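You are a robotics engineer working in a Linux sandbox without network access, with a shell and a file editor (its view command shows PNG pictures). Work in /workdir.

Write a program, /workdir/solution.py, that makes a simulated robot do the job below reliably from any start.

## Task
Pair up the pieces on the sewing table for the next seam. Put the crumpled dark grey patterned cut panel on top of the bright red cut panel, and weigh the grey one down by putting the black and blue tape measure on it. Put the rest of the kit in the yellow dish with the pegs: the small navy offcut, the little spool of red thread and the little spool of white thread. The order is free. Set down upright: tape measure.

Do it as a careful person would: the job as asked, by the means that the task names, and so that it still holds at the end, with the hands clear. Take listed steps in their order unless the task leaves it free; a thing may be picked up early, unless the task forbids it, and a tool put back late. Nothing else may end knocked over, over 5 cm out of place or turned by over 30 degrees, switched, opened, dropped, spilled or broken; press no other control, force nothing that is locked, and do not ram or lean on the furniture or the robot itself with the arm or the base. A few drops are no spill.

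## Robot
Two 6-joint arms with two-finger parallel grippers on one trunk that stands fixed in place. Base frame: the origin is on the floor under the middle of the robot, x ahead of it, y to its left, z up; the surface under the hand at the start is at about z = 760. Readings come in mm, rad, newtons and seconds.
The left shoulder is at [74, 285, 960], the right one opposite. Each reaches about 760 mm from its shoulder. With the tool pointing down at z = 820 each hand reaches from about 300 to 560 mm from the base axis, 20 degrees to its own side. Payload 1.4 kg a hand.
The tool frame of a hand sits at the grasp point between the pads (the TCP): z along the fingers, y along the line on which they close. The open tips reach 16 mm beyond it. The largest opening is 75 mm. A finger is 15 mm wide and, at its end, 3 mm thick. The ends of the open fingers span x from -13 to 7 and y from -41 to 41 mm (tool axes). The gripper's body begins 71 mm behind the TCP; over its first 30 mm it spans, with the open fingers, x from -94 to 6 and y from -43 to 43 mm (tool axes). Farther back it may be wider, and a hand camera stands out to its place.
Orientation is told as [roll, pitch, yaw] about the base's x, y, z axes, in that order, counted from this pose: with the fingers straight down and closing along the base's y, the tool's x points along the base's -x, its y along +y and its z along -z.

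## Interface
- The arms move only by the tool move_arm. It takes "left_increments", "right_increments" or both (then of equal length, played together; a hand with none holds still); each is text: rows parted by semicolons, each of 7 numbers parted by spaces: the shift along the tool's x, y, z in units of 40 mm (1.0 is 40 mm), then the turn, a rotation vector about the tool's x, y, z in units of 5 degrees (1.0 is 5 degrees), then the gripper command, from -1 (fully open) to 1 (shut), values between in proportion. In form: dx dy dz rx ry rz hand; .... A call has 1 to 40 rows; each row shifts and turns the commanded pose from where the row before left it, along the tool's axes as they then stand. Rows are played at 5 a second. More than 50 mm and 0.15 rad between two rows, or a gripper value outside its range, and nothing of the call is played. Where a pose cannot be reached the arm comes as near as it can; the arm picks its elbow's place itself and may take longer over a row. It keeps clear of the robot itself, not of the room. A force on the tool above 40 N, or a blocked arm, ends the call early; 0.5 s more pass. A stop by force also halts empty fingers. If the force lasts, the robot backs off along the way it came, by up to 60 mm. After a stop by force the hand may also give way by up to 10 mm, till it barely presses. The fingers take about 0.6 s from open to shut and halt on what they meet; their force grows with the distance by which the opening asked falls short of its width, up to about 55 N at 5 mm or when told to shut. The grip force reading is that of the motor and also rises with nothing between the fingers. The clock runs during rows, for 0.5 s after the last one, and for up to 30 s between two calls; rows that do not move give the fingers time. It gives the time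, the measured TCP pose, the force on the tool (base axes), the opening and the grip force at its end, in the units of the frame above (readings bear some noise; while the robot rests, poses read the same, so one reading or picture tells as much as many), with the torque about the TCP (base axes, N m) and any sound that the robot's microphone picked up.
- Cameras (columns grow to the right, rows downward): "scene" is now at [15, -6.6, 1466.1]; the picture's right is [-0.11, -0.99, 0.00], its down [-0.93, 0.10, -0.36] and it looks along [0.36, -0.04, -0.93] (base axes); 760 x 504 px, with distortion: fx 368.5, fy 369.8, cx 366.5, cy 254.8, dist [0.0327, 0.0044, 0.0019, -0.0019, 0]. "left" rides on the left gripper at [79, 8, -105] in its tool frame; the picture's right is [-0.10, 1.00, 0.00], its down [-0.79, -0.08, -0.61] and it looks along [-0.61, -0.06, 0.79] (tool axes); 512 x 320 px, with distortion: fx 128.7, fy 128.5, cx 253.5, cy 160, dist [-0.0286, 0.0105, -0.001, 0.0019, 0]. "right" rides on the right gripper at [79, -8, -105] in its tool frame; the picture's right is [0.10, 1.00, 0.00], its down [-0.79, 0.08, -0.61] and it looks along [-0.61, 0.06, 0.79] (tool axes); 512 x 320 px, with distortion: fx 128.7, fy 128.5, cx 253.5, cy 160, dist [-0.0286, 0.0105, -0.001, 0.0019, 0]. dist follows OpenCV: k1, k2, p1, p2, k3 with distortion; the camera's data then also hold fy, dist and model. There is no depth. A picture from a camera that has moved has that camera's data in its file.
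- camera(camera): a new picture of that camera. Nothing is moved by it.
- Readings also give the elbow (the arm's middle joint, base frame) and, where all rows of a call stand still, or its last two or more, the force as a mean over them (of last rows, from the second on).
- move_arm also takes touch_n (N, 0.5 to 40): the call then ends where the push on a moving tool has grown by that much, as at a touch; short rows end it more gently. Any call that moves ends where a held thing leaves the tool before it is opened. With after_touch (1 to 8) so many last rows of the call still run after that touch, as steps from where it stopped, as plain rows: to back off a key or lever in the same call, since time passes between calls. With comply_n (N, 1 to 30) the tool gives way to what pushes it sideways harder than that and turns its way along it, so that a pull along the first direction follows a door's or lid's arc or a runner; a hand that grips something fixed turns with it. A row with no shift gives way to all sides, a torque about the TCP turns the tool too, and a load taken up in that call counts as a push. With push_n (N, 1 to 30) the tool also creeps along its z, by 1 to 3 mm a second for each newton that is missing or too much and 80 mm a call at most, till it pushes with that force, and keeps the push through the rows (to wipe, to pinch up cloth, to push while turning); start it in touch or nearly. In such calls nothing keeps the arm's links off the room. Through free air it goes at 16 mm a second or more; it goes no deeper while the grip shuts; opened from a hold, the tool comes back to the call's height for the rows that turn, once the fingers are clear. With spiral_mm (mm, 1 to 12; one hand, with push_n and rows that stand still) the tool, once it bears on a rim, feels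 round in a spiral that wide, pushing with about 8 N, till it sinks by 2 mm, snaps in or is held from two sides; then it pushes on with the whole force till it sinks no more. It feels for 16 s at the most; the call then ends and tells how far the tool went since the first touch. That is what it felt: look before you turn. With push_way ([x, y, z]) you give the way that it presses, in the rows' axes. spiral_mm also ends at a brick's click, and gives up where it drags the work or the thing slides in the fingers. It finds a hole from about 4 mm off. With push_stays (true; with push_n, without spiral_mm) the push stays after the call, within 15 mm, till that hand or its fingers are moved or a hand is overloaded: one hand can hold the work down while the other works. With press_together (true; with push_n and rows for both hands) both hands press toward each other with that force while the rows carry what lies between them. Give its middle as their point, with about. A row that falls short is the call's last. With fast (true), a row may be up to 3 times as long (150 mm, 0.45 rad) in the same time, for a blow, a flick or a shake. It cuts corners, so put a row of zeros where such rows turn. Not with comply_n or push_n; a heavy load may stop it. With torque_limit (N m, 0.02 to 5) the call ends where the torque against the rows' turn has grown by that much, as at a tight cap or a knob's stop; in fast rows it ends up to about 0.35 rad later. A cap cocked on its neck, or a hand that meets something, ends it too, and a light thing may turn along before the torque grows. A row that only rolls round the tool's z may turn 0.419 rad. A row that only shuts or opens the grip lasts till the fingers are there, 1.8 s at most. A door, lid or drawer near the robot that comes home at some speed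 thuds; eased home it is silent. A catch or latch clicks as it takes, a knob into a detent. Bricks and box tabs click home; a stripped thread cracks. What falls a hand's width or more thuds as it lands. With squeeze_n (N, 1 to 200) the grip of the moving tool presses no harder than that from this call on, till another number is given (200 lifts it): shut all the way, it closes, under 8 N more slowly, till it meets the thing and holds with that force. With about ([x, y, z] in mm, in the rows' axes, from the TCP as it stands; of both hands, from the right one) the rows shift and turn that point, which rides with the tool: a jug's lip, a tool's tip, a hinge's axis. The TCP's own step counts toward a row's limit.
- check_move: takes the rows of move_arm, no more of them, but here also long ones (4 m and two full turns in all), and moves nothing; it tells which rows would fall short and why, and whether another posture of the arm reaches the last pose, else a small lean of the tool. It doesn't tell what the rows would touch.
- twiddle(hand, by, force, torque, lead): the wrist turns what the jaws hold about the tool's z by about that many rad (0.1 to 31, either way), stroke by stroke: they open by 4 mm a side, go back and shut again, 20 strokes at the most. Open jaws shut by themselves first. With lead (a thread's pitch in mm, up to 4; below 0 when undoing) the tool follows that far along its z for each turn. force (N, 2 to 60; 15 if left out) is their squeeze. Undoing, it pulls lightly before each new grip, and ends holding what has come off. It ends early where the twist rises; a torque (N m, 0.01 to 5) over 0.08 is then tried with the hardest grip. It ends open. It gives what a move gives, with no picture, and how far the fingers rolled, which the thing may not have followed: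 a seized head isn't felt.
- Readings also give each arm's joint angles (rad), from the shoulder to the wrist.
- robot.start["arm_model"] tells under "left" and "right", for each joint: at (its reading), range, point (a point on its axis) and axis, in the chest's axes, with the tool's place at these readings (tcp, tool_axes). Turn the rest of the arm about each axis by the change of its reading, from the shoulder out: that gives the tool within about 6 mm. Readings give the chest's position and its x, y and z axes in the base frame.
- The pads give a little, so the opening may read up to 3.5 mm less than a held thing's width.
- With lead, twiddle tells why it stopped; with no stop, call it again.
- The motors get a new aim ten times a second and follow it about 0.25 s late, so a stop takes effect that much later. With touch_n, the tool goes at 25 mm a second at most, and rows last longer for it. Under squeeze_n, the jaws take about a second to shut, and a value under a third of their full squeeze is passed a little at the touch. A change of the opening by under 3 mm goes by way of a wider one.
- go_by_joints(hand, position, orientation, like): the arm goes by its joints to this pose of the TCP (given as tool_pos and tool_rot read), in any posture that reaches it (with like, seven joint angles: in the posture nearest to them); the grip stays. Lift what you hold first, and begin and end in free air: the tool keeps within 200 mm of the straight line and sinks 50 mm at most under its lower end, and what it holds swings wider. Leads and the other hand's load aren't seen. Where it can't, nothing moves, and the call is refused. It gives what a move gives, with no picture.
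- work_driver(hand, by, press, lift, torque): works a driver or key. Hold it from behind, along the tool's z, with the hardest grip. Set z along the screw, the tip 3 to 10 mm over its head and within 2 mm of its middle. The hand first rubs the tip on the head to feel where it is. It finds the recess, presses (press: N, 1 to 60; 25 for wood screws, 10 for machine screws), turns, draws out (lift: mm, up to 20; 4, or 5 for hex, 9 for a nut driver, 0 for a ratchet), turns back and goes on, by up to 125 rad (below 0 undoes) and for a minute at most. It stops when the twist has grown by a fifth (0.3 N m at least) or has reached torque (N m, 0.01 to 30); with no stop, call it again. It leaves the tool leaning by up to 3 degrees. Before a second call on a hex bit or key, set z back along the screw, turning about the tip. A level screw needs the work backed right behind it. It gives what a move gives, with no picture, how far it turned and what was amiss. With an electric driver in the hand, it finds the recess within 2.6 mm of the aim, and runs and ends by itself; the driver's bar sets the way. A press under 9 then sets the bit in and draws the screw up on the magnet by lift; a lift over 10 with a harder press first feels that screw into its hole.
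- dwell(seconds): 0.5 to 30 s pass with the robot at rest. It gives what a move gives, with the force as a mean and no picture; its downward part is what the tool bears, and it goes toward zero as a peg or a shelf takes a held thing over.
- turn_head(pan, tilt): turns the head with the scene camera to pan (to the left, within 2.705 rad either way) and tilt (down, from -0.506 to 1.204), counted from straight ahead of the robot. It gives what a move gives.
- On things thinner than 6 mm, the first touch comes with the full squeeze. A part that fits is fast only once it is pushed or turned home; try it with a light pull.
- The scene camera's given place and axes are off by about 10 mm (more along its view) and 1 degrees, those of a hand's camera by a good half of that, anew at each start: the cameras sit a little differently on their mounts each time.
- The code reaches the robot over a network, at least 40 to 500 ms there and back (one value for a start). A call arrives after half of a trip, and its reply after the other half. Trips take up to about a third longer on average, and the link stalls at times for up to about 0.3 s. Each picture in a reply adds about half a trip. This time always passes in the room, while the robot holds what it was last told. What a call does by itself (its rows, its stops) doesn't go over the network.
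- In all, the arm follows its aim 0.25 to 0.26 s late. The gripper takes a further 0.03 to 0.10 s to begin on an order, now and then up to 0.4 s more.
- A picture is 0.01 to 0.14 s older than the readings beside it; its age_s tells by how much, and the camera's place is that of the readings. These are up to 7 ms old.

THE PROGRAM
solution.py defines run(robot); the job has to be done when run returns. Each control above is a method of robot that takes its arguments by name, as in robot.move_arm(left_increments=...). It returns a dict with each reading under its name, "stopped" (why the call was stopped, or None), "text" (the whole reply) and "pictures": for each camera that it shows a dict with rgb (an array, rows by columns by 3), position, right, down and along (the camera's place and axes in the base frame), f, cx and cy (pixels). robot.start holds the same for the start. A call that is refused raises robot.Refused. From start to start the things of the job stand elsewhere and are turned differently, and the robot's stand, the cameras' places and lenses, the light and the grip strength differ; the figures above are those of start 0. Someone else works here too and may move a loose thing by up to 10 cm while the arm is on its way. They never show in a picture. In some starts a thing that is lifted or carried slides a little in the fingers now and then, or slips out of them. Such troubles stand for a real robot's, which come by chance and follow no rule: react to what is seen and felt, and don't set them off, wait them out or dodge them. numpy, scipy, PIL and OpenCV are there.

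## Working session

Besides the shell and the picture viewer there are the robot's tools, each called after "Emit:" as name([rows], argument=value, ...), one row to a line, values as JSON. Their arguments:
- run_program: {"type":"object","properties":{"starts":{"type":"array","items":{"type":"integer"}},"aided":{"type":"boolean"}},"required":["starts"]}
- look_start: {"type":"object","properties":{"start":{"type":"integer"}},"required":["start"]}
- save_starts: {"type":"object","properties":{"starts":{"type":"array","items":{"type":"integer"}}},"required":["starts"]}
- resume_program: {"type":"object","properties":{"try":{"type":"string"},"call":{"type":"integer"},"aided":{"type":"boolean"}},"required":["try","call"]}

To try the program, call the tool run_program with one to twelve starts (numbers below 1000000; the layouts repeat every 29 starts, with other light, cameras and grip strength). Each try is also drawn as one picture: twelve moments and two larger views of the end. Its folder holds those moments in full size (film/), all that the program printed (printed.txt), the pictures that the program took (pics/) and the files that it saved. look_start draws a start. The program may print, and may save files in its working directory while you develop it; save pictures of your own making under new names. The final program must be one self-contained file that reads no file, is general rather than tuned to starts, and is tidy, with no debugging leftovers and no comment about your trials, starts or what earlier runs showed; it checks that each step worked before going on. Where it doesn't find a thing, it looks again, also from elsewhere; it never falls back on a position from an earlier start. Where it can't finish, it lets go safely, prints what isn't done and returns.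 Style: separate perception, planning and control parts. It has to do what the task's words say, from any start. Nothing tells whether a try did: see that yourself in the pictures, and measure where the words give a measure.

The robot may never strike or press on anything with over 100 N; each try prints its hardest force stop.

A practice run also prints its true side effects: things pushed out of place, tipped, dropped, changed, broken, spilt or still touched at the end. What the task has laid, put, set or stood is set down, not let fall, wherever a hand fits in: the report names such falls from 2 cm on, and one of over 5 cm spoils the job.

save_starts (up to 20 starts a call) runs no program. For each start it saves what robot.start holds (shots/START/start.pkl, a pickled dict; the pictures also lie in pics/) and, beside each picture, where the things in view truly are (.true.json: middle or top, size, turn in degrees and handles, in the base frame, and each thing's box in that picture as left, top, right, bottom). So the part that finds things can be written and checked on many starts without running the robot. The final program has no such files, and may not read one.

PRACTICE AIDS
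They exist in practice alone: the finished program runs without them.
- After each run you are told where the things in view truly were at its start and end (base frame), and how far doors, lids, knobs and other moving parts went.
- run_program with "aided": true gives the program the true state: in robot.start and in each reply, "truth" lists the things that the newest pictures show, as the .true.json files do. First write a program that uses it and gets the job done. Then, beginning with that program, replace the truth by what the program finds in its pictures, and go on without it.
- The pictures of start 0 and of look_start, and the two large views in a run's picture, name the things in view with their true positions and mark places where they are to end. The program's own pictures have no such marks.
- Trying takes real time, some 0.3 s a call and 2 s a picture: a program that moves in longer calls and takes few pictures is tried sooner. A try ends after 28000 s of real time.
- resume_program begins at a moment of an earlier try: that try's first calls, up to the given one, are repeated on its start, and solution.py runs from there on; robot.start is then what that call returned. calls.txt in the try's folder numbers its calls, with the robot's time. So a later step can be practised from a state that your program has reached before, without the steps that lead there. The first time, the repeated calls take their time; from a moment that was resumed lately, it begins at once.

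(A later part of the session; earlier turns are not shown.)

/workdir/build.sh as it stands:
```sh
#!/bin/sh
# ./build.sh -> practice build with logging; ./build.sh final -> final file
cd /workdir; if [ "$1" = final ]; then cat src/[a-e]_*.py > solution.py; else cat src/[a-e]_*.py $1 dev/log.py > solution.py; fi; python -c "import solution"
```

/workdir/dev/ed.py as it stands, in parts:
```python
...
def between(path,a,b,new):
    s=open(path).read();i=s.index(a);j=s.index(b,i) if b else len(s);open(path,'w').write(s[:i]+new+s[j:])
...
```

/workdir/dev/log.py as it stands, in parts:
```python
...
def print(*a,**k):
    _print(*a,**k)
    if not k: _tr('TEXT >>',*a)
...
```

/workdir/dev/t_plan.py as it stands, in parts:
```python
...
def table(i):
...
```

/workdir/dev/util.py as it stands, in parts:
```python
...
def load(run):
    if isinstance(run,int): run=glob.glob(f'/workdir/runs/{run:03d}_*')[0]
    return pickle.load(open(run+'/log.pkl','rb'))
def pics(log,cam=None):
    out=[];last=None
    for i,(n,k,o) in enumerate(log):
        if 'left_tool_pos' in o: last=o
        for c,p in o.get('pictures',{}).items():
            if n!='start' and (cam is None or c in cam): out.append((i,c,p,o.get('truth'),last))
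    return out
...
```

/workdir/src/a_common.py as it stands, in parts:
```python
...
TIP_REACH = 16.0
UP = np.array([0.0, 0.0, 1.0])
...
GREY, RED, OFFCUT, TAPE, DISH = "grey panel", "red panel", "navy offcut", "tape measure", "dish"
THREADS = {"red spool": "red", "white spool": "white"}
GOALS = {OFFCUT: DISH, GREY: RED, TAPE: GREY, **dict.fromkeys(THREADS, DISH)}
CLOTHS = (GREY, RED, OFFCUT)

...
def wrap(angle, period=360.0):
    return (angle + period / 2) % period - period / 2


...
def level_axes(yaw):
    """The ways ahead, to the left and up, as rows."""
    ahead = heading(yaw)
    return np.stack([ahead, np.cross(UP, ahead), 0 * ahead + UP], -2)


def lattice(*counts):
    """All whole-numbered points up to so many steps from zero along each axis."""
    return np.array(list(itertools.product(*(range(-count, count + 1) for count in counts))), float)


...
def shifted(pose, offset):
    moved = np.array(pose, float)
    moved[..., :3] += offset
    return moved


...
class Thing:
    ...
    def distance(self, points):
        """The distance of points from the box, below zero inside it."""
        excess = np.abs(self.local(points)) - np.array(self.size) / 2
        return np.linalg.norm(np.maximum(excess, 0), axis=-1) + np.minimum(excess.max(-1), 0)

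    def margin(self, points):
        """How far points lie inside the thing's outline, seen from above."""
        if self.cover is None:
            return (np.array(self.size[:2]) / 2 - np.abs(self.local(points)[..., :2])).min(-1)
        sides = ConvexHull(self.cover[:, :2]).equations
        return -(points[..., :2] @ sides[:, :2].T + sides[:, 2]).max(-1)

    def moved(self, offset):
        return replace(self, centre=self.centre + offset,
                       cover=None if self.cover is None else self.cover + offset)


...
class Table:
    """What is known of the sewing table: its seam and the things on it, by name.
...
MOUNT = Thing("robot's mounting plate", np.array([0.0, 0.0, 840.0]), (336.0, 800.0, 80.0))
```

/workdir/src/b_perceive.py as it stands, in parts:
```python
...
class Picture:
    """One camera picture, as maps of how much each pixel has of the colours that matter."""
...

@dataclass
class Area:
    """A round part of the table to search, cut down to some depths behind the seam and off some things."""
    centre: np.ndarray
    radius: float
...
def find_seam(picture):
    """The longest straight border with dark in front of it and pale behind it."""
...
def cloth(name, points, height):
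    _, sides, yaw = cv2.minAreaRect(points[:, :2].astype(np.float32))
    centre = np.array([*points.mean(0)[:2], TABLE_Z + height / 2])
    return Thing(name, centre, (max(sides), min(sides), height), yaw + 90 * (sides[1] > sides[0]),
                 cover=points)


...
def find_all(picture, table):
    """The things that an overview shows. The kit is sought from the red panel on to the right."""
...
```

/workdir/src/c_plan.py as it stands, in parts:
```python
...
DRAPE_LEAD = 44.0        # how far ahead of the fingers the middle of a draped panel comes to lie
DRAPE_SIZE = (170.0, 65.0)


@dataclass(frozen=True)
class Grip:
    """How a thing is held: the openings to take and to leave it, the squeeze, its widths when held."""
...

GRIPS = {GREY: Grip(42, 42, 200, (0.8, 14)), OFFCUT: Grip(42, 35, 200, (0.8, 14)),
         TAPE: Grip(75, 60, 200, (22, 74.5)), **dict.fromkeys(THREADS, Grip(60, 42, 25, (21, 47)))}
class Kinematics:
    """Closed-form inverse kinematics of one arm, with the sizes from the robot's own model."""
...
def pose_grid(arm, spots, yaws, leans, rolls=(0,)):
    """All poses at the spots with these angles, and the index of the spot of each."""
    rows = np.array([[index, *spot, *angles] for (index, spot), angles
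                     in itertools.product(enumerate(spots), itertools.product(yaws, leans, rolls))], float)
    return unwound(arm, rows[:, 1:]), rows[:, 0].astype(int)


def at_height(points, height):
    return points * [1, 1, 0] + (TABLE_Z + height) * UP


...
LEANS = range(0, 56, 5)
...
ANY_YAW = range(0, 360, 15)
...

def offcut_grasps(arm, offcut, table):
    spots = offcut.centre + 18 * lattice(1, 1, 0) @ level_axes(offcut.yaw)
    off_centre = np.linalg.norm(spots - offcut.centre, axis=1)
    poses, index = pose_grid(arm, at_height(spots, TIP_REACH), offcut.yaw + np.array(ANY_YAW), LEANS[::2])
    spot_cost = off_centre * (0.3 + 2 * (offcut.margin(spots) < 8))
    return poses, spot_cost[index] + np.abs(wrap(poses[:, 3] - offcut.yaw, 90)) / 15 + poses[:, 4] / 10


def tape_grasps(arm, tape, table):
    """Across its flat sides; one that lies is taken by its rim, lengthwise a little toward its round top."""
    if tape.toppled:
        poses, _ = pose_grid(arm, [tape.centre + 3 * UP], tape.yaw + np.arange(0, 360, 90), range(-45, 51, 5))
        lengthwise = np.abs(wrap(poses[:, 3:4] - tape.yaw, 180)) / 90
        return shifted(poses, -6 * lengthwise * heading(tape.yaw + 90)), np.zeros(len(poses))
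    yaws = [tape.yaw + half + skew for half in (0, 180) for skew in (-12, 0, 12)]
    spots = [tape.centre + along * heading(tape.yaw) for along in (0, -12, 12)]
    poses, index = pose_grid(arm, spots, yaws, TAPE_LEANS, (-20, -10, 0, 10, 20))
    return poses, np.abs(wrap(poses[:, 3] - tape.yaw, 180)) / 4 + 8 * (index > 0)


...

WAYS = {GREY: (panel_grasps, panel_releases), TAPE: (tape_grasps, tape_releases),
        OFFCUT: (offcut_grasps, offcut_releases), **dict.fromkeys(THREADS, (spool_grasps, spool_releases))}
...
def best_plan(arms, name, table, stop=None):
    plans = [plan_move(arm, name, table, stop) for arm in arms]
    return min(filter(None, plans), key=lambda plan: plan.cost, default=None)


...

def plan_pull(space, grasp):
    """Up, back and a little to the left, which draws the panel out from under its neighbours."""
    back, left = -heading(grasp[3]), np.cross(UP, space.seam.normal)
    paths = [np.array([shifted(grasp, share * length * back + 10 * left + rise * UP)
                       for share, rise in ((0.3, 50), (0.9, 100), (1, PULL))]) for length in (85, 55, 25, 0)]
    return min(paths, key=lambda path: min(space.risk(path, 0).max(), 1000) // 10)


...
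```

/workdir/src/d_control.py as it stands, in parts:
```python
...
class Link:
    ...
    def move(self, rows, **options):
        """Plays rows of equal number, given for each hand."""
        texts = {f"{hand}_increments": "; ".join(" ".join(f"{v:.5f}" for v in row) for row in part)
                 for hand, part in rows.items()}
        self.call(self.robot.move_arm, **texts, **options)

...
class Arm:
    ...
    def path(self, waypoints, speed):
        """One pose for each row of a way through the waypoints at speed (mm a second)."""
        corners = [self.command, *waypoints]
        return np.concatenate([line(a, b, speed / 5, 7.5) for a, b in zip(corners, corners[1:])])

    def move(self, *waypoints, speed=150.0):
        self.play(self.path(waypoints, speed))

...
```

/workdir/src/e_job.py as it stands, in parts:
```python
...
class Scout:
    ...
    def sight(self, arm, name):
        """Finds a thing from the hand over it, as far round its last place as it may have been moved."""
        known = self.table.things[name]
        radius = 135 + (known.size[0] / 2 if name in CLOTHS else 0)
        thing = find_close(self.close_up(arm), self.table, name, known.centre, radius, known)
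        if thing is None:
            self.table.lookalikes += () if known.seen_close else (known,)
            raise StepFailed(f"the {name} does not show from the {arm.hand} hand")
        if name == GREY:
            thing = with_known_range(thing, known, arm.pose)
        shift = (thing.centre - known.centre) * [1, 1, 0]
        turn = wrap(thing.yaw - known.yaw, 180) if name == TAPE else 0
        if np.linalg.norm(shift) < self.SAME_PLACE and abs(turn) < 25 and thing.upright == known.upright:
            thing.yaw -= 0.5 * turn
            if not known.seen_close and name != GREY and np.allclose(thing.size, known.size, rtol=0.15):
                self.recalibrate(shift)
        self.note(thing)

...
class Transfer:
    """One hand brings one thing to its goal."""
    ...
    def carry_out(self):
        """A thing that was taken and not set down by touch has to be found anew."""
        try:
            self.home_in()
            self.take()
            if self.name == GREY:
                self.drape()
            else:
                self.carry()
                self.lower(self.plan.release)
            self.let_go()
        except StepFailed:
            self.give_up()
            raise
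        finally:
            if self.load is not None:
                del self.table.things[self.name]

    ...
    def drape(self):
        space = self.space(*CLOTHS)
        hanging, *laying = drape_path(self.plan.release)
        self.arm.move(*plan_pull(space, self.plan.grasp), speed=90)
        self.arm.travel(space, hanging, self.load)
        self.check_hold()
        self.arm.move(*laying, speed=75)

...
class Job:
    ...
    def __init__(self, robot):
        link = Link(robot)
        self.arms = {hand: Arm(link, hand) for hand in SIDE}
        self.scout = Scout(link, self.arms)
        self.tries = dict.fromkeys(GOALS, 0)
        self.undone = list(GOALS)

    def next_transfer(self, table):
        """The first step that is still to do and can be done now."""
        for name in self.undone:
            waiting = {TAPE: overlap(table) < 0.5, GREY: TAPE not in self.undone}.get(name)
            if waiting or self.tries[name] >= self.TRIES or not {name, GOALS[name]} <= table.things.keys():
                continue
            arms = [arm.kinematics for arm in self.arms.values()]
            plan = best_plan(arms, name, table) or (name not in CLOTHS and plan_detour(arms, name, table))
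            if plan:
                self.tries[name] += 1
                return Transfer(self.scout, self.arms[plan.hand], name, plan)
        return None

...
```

```bash
cd /workdir; python -m dev.rep '022_start427' 'STEP|TEXT|SIGHT' | cut -c1-160; cat > /tmp/v2.py <<'E'
import sys;sys.path.insert(0,'/workdir')
from dev.t2 import *
for r in ['022_start427','021_start311','012_start21','022_start423','021_start307']:
    L=load('runs/'+r);print(r,[(i,tru(t,'red cut panel')[0]['top_z']) for i,c,p,t,o in pics(L) if tru(t,'red cut panel')])
L=load('runs/022_start427');o=[x[2] for x in L if 'left_tool_pos' in x[2]][-1];print(o['left_tool_pos'],o['right_tool_pos'])
E
python /tmp/v2.py; ls runs/022_start427/film
```

```text
== runs/022_start427
6 STEP navy offcut Plan r [302 111 776 45 10 0] [514 -46 799 45 20 0] c4
8 SIGHT navy offcut [301 113 763 ] y45 q1.00 71x58
10 SIGHT navy offcut [302 113 763 ] y45 q1.00 72x58
19 SIGHT dish [523 -50 775] y134 q0.86
27 TRUE navy o [526, -59, 780] tilt 0 yaw None
27 STEP grey panel Plan l [253 507 776 30 15 0] [234 321 795 -90 15 0] c11
29 SIGHT grey panel [267 538 773 ] y45 q1.00 140x83
31 SIGHT grey panel [270 536 773 ] y34 q1.00 156x85
45 TRUE grey c [230, 277, 780] tilt 0 yaw None
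45 STEP tape measure Plan l [433 102 792 -33 10 0] [236 271 796 -90 10 0] c8
47 SIGHT tape measure [431 94 795] y324 q0.69
49 SIGHT tape measure [431 95 797] y323 q0.64
71 TRUE grey c [237, 278, 768] tilt 0 yaw None; tape m [231, 259, 796] tilt 2 yaw -88.0
71 STEP red spool Plan l [601 45 788 -25 35 0] [492 -43 802 -31 35 0] c4
73 SIGHT red spool [615 35 782] y0 q1.12
75 SIGHT red spool [615 35 785] y0 q1.06
82 SIGHT dish [517 -56 781] y134 q0.65
91 TRUE redS [499, -41, 795] tilt 0 yaw -177.0
91 STEP white spool Plan r [ 691 -106 788 27 45 0] [533 -58 802 -15 45 0] c11
93 SIGHT white spool [702 -97 794] y0 q0.95
95 SIGHT white spool [712 -90 782] y0 q0.95
97 SIGHT white spool [711 -91 784] y0 q0.86
104 SIGHT dish [522 -45 775] y132 q0.64
116 TRUE navy o [531, -65, 777] tilt 0 yaw None; whiteS [543, -44, 796] tilt 0 yaw 179.0
116 TEXT >> real 917
022_start427 [(2, 794.0), (4, 794.0), (6, 794.0), (8, 794.0), (10, 794.0), (19, 794.0), (27, 794.0), (29, 794.0), (31, 794.0), (45, 795.0), (47, 795.0), (49, 795.0), (55, 795.0), (57, 795.0), (59, 795.0), (71, 797.0), (73, 797.0), (75, 797.0), (82, 797.0), (91, 797.0), (93, 797.0), (95, 797.0), (97, 797.0), (104, 797.0), (116, 797.0)]
021_start311 [(2, 794.0), (4, 794.0), (6, 794.0), (8, 794.0), (10, 794.0), (20, 794.0), (27, 794.0), (29, 794.0), (31, 794.0), (45, 798.0), (47, 798.0), (49, 798.0), (55, 798.0), (57, 798.0), (59, 798.0), (71, 797.0), (73, 797.0), (75, 797.0), (83, 797.0), (98, 797.0), (100, 797.0), (102, 797.0), (106, 797.0)]
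012_start21 [(2, 794.0), (4, 794.0), (6, 794.0), (8, 794.0), (10, 794.0), (12, 794.0), (26, 796.0), (28, 796.0), (30, 796.0), (32, 796.0), (38, 796.0), (40, 796.0), (42, 799.0), (54, 800.0), (56, 801.0), (58, 800.0), (68, 800.0), (75, 800.0), (77, 800.0), (79, 800.0), (81, 800.0), (84, 800.0), (86, 800.0), (93, 800.0), (107, 800.0), (109, 800.0), (111, 800.0), (113, 801.0), (116, 800.0), (118, 800.0), (125, 800.0), (138, 800.0)]
022_start423 [(2, 794.0), (4, 794.0), (6, 794.0), (8, 794.0), (10, 794.0), (21, 794.0), (28, 794.0), (30, 794.0), (32, 794.0), (47, 797.0), (49, 797.0), (51, 797.0), (57, 797.0), (59, 797.0), (61, 797.0), (73, 798.0), (75, 798.0), (77, 798.0), (84, 798.0), (94, 798.0), (96, 798.0), (98, 798.0), (105, 798.0), (116, 798.0)]
021_start307 [(2, 794.0), (4, 794.0), (6, 794.0), (8, 794.0), (10, 794.0), (21, 794.0), (28, 794.0), (30, 794.0), (32, 794.0), (47, 795.0), (49, 795.0), (51, 795.0), (57, 795.0), (59, 795.0), (61, 795.0), (73, 796.0), (75, 796.0), (77, 796.0), (84, 796.0), (98, 796.0), (100, 796.0), (102, 796.0), (109, 796.0), (121, 796.0)]
[103.2, 533.3, 974.8] [103.0, -535.3, 974.9]
00_0s.png
01_28s.png
02_41s.png
03_54s.png
04_78s.png
05_98s.png
06_111s.png
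07_134s.png
08_161s.png
09_185s.png
10_209s.png
11_227s.png
```

View /workdir/runs/022_start427/film.png

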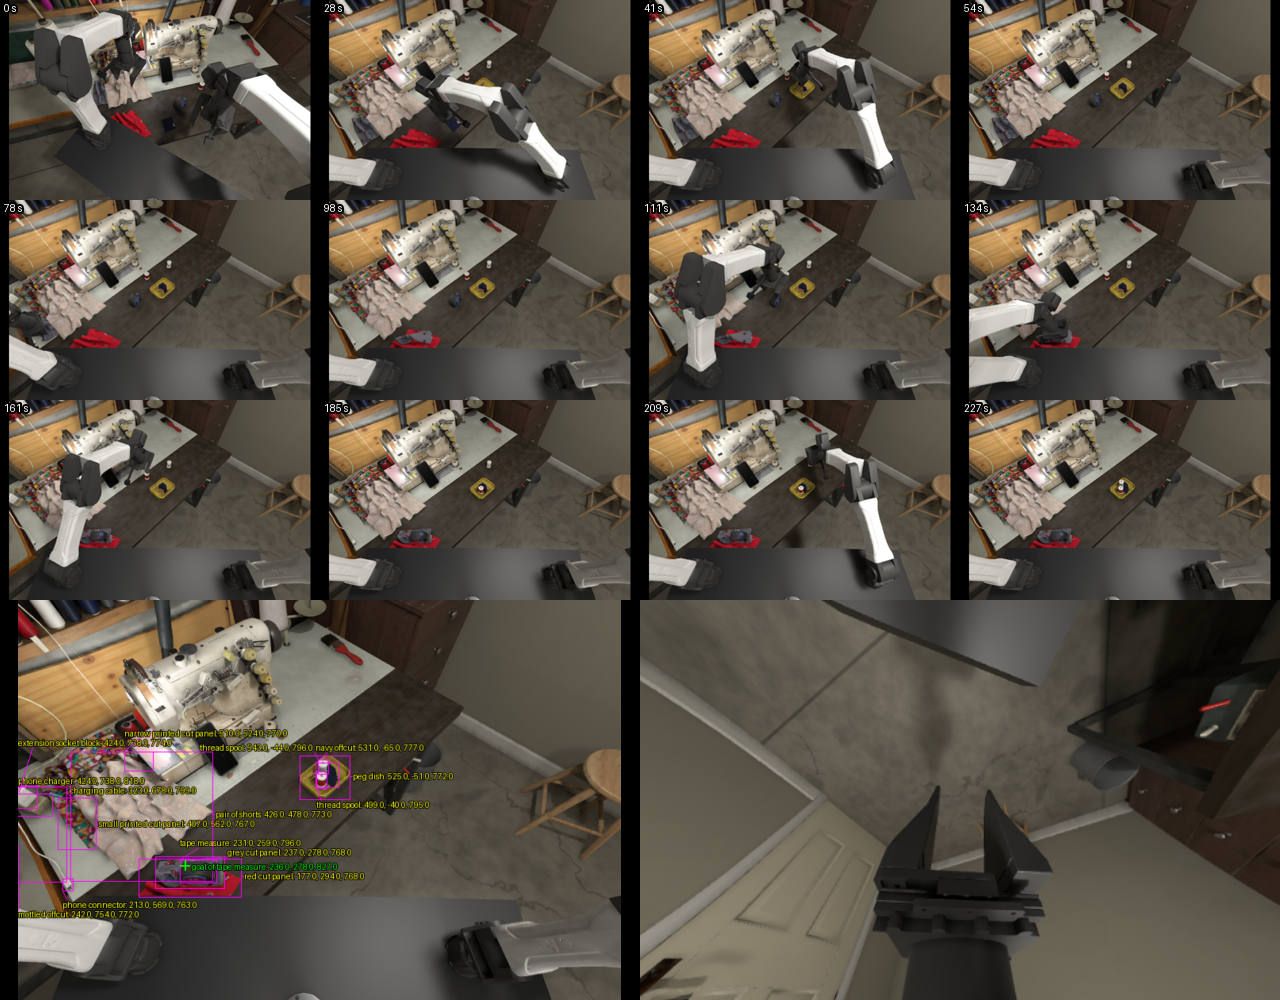

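```bash
cd /workdir; cat > solution.py <<'E'
def run(robot):
    robot.dwell(seconds=1)
E
sed -n '1,3p;26,28p;44,46p' runs/022_start427/calls.txt | cut -c1-100
```

```text
1 3.7 s move_arm
2 3.8 s camera
3 10.6 s move_arm
26 53.6 s move_arm
27 53.7 s camera
28 64.1 s move_arm
44 98.1 s move_arm
45 98.2 s camera
46 110.5 s move_arm
```

Emit:
resume_program(try="022_start427", call=6)

```text
start 427: the program ran to its end; ended at 15 s after 1 calls; force stops 0; side effects: none; picture: runs/023_start427/film.png
truly, at the start (base frame, mm): grey cut panel middle [283.0, 540.0, 769.0], its own corners [[193.0, 521.0, 760.0], [262.0, 446.0, 760.0], [367.0, 557.0, 760.0], [318.0, 622.0, 761.0]], 59% lying open; red cut panel middle [179.0, 291.0, 770.0], its own corners [[81.0, 268.0, 760.0], [216.0, 155.0, 760.0], [278.0, 320.0, 761.0], [179.0, 409.0, 760.0]], 55% lying open; tape measure middle [435.0, 100.0, 793.0], turned -33.0 degrees; navy offcut middle [307.0, 104.0, 762.0], its own corners [[259.0, 98.0, 760.0], [305.0, 61.0, 762.0], [354.0, 109.0, 760.0], [308.0, 145.0, 767.0]], 100% lying open; peg dish middle [525.0, -51.0, 772.0], turned -45.0 degrees; thread spool middle [613.0, 43.0, 781.0], turned -171.0 degrees; thread spool middle [711.0, -97.0, 781.0], turned -148.0 degrees; pair of shorts middle [427.0, 478.0, 773.0], its own corners (two of the hem, then the upper outer ends) [[222.0, 434.0, 762.0], [410.0, 262.0, 763.0], [592.0, 553.0, 792.0], [486.0, 662.0, 778.0]], the middle of its top edge [538.0, 604.0, 768.0], 67% lying open; needle bar middle [594.0, 379.0, 883.0], slid to 0.0 (shut 0.0, open 18.0); foot pressure knob middle [602.0, 391.0, 1074.0], turned to 90.0 degrees (shut 0.0, open 180.0); clothes peg middle [507.0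, -70.0, 769.0], turned -45.0 degrees; small printed cut panel middle [408.0, 561.0, 768.0], its own corners [[321.0, 550.0, 791.0], [386.0, 466.0, 760.0], [488.0, 580.0, 761.0], [402.0, 667.0, 773.0]], 60% lying open; presser foot middle [600.0, 386.0, 853.0], slid to -0.0 (shut 0.0, open 8.0); phone connector middle [213.0, 569.0, 763.0], turned -45.0 degrees; clothes peg middle [525.0, -51.0, 769.0], turned -45.0 degrees; phone middle [586.0, 270.0, 818.0], turned 135.0 degrees
truly, at the end (base frame, mm): grey cut panel middle [283.0, 540.0, 769.0], its own corners [[193.0, 521.0, 760.0], [262.0, 446.0, 760.0], [367.0, 557.0, 760.0], [318.0, 622.0, 761.0]], 59% lying open; red cut panel middle [179.0, 291.0, 770.0], its own corners [[81.0, 268.0, 760.0], [216.0, 155.0, 760.0], [278.0, 320.0, 761.0], [179.0, 409.0, 760.0]], 55% lying open; tape measure middle [435.0, 100.0, 793.0], turned -33.0 degrees; navy offcut middle [307.0, 104.0, 762.0], its own corners [[259.0, 98.0, 760.0], [305.0, 61.0, 762.0], [354.0, 109.0, 760.0], [308.0, 145.0, 767.0]], 100% lying open; peg dish middle [525.0, -51.0, 772.0], turned -45.0 degrees; thread spool middle [613.0, 43.0, 781.0], turned -171.0 degrees; thread spool middle [711.0, -97.0, 781.0], turned -148.0 degrees; phone connector middle [213.0, 569.0, 763.0], turned -45.0 degrees; charging cable middle [323.0, 678.0, 799.0]; mottled offcut middle [242.0, 754.0, 772.0], its own corners [[172.0, 731.0, 760.0], [220.0, 681.0, 766.0], [305.0, 766.0, 795.0], [238.0, 836.0, 762.0]], 54% lying open; small printed cut panel middle [408.0, 561.0, 768.0], its own corners [[321.0, 550.0, 791.0], [386.0, 466.0, 760.0], [488.0, 580.0, 761.0], [402.0, 667.0, 773.0]], 60% lying open; pair of shorts middle [427.0, 478.0, 773.0], its own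 corners (two of the hem, then the upper outer ends) [[222.0, 434.0, 762.0], [410.0, 262.0, 763.0], [592.0, 553.0, 792.0], [486.0, 662.0, 778.0]], the middle of its top edge [538.0, 604.0, 768.0], 67% lying open; phone charger middle [424.0, 738.0, 818.0], turned -17.0 degrees; extension socket block middle [424.0, 738.0, 774.0], turned -17.0 degrees
truly, parts that move: needle bar slides from 0 (shut) to 18 (open) mm: 0 at the start, 0 to 0 on the way, 0 at the end; foot pressure knob turns from 0 (shut) to 180 (open) degrees: 90 at the start, 90 to 90 on the way, 90 at the end; presser foot slides from 0 (shut) to 8 (open) mm: -0 at the start, -0 to -0 on the way, -0 at the end
```

Emit:
resume_program(try="022_start427", call=45)

```text
start 427: the program ran to its end; ended at 100 s after 1 calls; force stops 0; side effects: none; picture: runs/024_start427/film.png
truly, at the start (base frame, mm): grey cut panel middle [283.0, 540.0, 769.0], its own corners [[193.0, 521.0, 760.0], [262.0, 446.0, 760.0], [367.0, 557.0, 760.0], [318.0, 622.0, 761.0]], 59% lying open; red cut panel middle [179.0, 291.0, 770.0], its own corners [[81.0, 268.0, 760.0], [216.0, 155.0, 760.0], [278.0, 320.0, 761.0], [179.0, 409.0, 760.0]], 55% lying open; tape measure middle [435.0, 100.0, 793.0], turned -33.0 degrees; navy offcut middle [307.0, 104.0, 762.0], its own corners [[259.0, 98.0, 760.0], [305.0, 61.0, 762.0], [354.0, 109.0, 760.0], [308.0, 145.0, 767.0]], 100% lying open; peg dish middle [525.0, -51.0, 772.0], turned -45.0 degrees; thread spool middle [613.0, 43.0, 781.0], turned -171.0 degrees; thread spool middle [711.0, -97.0, 781.0], turned -148.0 degrees; pair of shorts middle [427.0, 478.0, 773.0], its own corners (two of the hem, then the upper outer ends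) [[222.0, 434.0, 762.0], [410.0, 262.0, 763.0], [592.0, 553.0, 792.0], [486.0, 662.0, 778.0]], the middle of its top edge [538.0, 604.0, 768.0], 67% lying open; needle bar middle [594.0, 379.0, 883.0], slid to 0.0 (shut 0.0, open 18.0); foot pressure knob middle [602.0, 391.0, 1074.0], turned to 90.0 degrees (shut 0.0, open 180.0); clothes peg middle [507.0, -70.0, 769.0], turned -45.0 degrees; small printed cut panel middle [408.0, 561.0, 768.0], its own corners [[321.0, 550.0, 791.0], [386.0, 466.0, 760.0], [488.0, 580.0, 761.0], [402.0, 667.0, 773.0]], 60% lying open; presser foot middle [600.0, 386.0, 853.0], slid to -0.0 (shut 0.0, open 8.0); phone connector middle [213.0, 569.0, 763.0], turned -45.0 degrees; clothes peg middle [525.0, -51.0, 769.0], turned -45.0 degrees; phone middle [586.0, 270.0, 818.0], turned 135.0 degrees
truly, at the end (base frame, mm): grey cut panel middle [230.0, 277.0, 780.0], its own corners [[234.0, 365.0, 770.0], [225.0, 319.0, 772.0], [226.0, 225.0, 775.0], [261.0, 218.0, 760.0]], 35% lying open; red cut panel middle [177.0, 293.0, 769.0], its own corners [[81.0, 268.0, 760.0], [229.0, 159.0, 761.0], [274.0, 331.0, 760.0], [179.0, 409.0, 760.0]], 56% lying open; tape measure middle [435.0, 100.0, 793.0], turned -33.0 degrees; navy offcut middle [526.0, -59.0, 780.0], its own corners [[484.0, -64.0, 778.0], [518.0, -80.0, 775.0], [570.0, -53.0, 774.0], [525.0, -27.0, 774.0]], 64% lying open; peg dish middle [525.0, -51.0, 772.0], turned -45.0 degrees; thread spool middle [613.0, 43.0, 781.0], turned -171.0 degrees; thread spool middle [711.0, -97.0, 781.0], turned -148.0 degrees; phone connector middle [213.0, 569.0, 763.0], turned -45.0 degrees; large thread cone middle [237.0, 735.0, 1004.0], turned -45.0 degrees; charging cable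 middle [323.0, 678.0, 799.0]; mottled offcut middle [242.0, 754.0, 772.0], its own corners [[172.0, 731.0, 760.0], [220.0, 681.0, 766.0], [305.0, 766.0, 795.0], [238.0, 836.0, 762.0]], 54% lying open; large thread cone middle [338.0, 792.0, 1012.0], turned -45.0 degrees; small printed cut panel middle [407.0, 562.0, 767.0], its own corners [[301.0, 555.0, 763.0], [386.0, 466.0, 760.0], [488.0, 580.0, 761.0], [405.0, 668.0, 774.0]], 64% lying open; pair of shorts middle [426.0, 478.0, 773.0], its own corners (two of the hem, then the upper outer ends) [[221.0, 432.0, 762.0], [410.0, 262.0, 763.0], [592.0, 553.0, 792.0], [486.0, 662.0, 778.0]], the middle of its top edge [538.0, 604.0, 768.0], 68% lying open; phone charger middle [424.0, 738.0, 818.0], turned -17.0 degrees; extension socket block middle [424.0, 738.0, 774.0], turned -17.0 degrees
truly, parts that move: needle bar slides from 0 (shut) to 18 (open) mm: 0 at the start, 0 to 0 on the way, 0 at the end; foot pressure knob turns from 0 (shut) to 180 (open) degrees: 90 at the start, 90 to 90 on the way, 90 at the end; presser foot slides from 0 (shut) to 8 (open) mm: -0 at the start, -0 to -0 on the way, -0 at the end; looper tension knob turns from 0 (shut) to 180 (open) degrees: 90 at the start, 90 to 90 on the way, 90 at the end; spreader tension knob turns from 0 (shut) to 180 (open) degrees: 90 at the start, 90 to 90 on the way, 90 at the end; looper cover door turns from 0 (shut) to 80 (open) degrees: -0 at the start, -0 to -0 on the way, -0 at the end; right needle tension knob turns from 0 (shut) to 180 (open) degrees: 90 at the start, 90 to 90 on the way, 90 at the end
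```

```bash
cd /workdir; cat > /tmp/e.py <<'E'
import sys;sys.path.insert(0,'/workdir')
from dev.ed import *
sub(C,'''DRAPE_SIZE = (170.0, 65.0)
''','''DRAPE_SIZE = (170.0, 65.0)
DRAW_OUT = np.array([36.0, 0.0, 0.0])    # the slide of a red panel that lies half under the mounting plate
''')
sub(C,'''GRIPS = {GREY: Grip(42, 42, 200, (0.8, 14)), OFFCUT''','''GRIPS = {**dict.fromkeys(PANELS, Grip(42, 42, 200, (0.8, 14))), OFFCUT''')
sub(A,"CLOTHS = (GREY, RED, OFFCUT)","PANELS = (GREY, RED)\nCLOTHS = (*PANELS, OFFCUT)")
between(C,"def offcut_grasps(","def tape_grasps(",'''def middle_grasps(arm, piece, table):
    """Pinches round the middle of a cloth."""
    spots = piece.centre + 18 * lattice(1, 1, 0) @ level_axes(piece.yaw)
    off_centre = np.linalg.norm(spots - piece.centre, axis=1)
    poses, index = pose_grid(arm, at_height(spots, TIP_REACH), piece.yaw + np.array(ANY_YAW), LEANS[::2])
    spot_cost = off_centre * (0.3 + 2 * (piece.margin(spots) < 8))
    return poses, spot_cost[index] + np.abs(wrap(poses[:, 3] - piece.yaw, 90)) / 15 + poses[:, 4] / 10


''')
between(C,"WAYS = {","\n\n@dataclass\nclass Plan",'''WAYS = {GREY: (panel_grasps, panel_releases), RED: (middle_grasps, None), TAPE: (tape_grasps, tape_releases),
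        OFFCUT: (middle_grasps, offcut_releases), **dict.fromkeys(THREADS, (spool_grasps, spool_releases))}
''')
sub(C,'''def plan_pull(space''','''def plan_draw_out(arms, table):
    """A slide of the red panel, if the hands can't get over its middle for the mounting plate; or None."""
    red = table.things[RED]
    return best_plan(arms, RED, table, red.moved(DRAW_OUT)) if MOUNT.distance(red.centre) < 105 else None


def plan_pull(space''')
sub(E,"name != GREY and np.allclose","name not in PANELS and np.allclose")
sub(E,'''                self.drape()
            else:''','''                self.drape()
            elif self.name == RED:
                self.arm.move(shifted(self.plan.grasp, DRAW_OUT + 12 * UP), speed=50)
            else:''')
sub(E,'''            plan = best_plan(arms, name, table) or''','''            if name == GREY and not self.red_drawn_out and (plan := plan_draw_out(arms, table)):
                self.red_drawn_out = True
                return Transfer(self.scout, self.arms[plan.hand], RED, plan)
            plan = best_plan(arms, name, table) or''')
sub(E,'''        self.undone = list(GOALS)
''','''        self.undone = list(GOALS)
        self.red_drawn_out = False
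''')
E
python /tmp/e.py; ./build.sh; cat > /tmp/v.py <<'E'
import sys;sys.path.insert(0,'/workdir')
from dev.t2 import *
for r in ['022_start427','021_start311','012_start21','022_start423','021_start307','012_start17','022_start296','021_start296']:
    L=load('runs/'+r);arms=[S.Kinematics(L[0][2],h) for h in S.SIDE]
    cor=[l for l in open(f'runs/{r}/trace.txt') if ' SURVEY ' in l][1]
    i=int(cor.split()[0]);cor=np.array(cor.split('[')[1].split(']')[0].split(),float)
    p=[v for v in pics(L,['scene']) if v[0]<=i][-1][2]
    P=S.Picture(p,cor);T=S.Table(S.find_seam(P),{});T.things=S.find_all(P,T);red=T.things[S.RED]
    pl=S.plan_draw_out(arms,T)
    print(r,red.centre,np.round(red.size),round(S.MOUNT.distance(red.centre)),pl and (pl.hand,pl.grasp,round(pl.cost)))
E
OMP_NUM_THREADS=1 python /tmp/v.py
```

```text
022_start427 [233.9 277.5 777. ] [226.  72.  34.] 70 ('left', array([233.9, 277.5, 776. , -90. ,  10. ,   0. ]), 5)
021_start311 [232.3 277.7 777. ] [216.  64.  34.] 68 ('left', array([232.3, 277.7, 776. , -90. ,  10. ,   0. ]), 5)
012_start21 [224.9 221.9 777. ] [122.  46.  34.] 61 ('left', array([242.9, 221.9, 776. , -90. ,  10. ,   0. ]), 9)
022_start423 [248.1 227.8 777. ] [242. 104.  34.] 83 ('left', array([248.1, 227.8, 776. , -90. ,  10. ,   0. ]), 4)
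021_start307 [246.9 227.2 777. ] [238. 100.  34.] 82 ('left', array([246.9, 227.2, 776. , -90. ,  10. ,   0. ]), 4)
012_start17 [244.6 256.5 777. ] [250. 128.  34.] 80 ('left', array([244.6, 256.5, 776. , -90. ,  10. ,   0. ]), 4)
022_start296 [283.5 131.5 777. ] [224. 160.  34.] 118 None
021_start296 [284.  129.5 777. ] [224. 164.  34.] 118 None
```

```bash
cd /workdir; sed -i 's/MOUNT.distance(red.centre) < 105/MOUNT.distance(red.centre) < 100/' src/c_plan.py; ./build.sh
```

```text
(no output)
```

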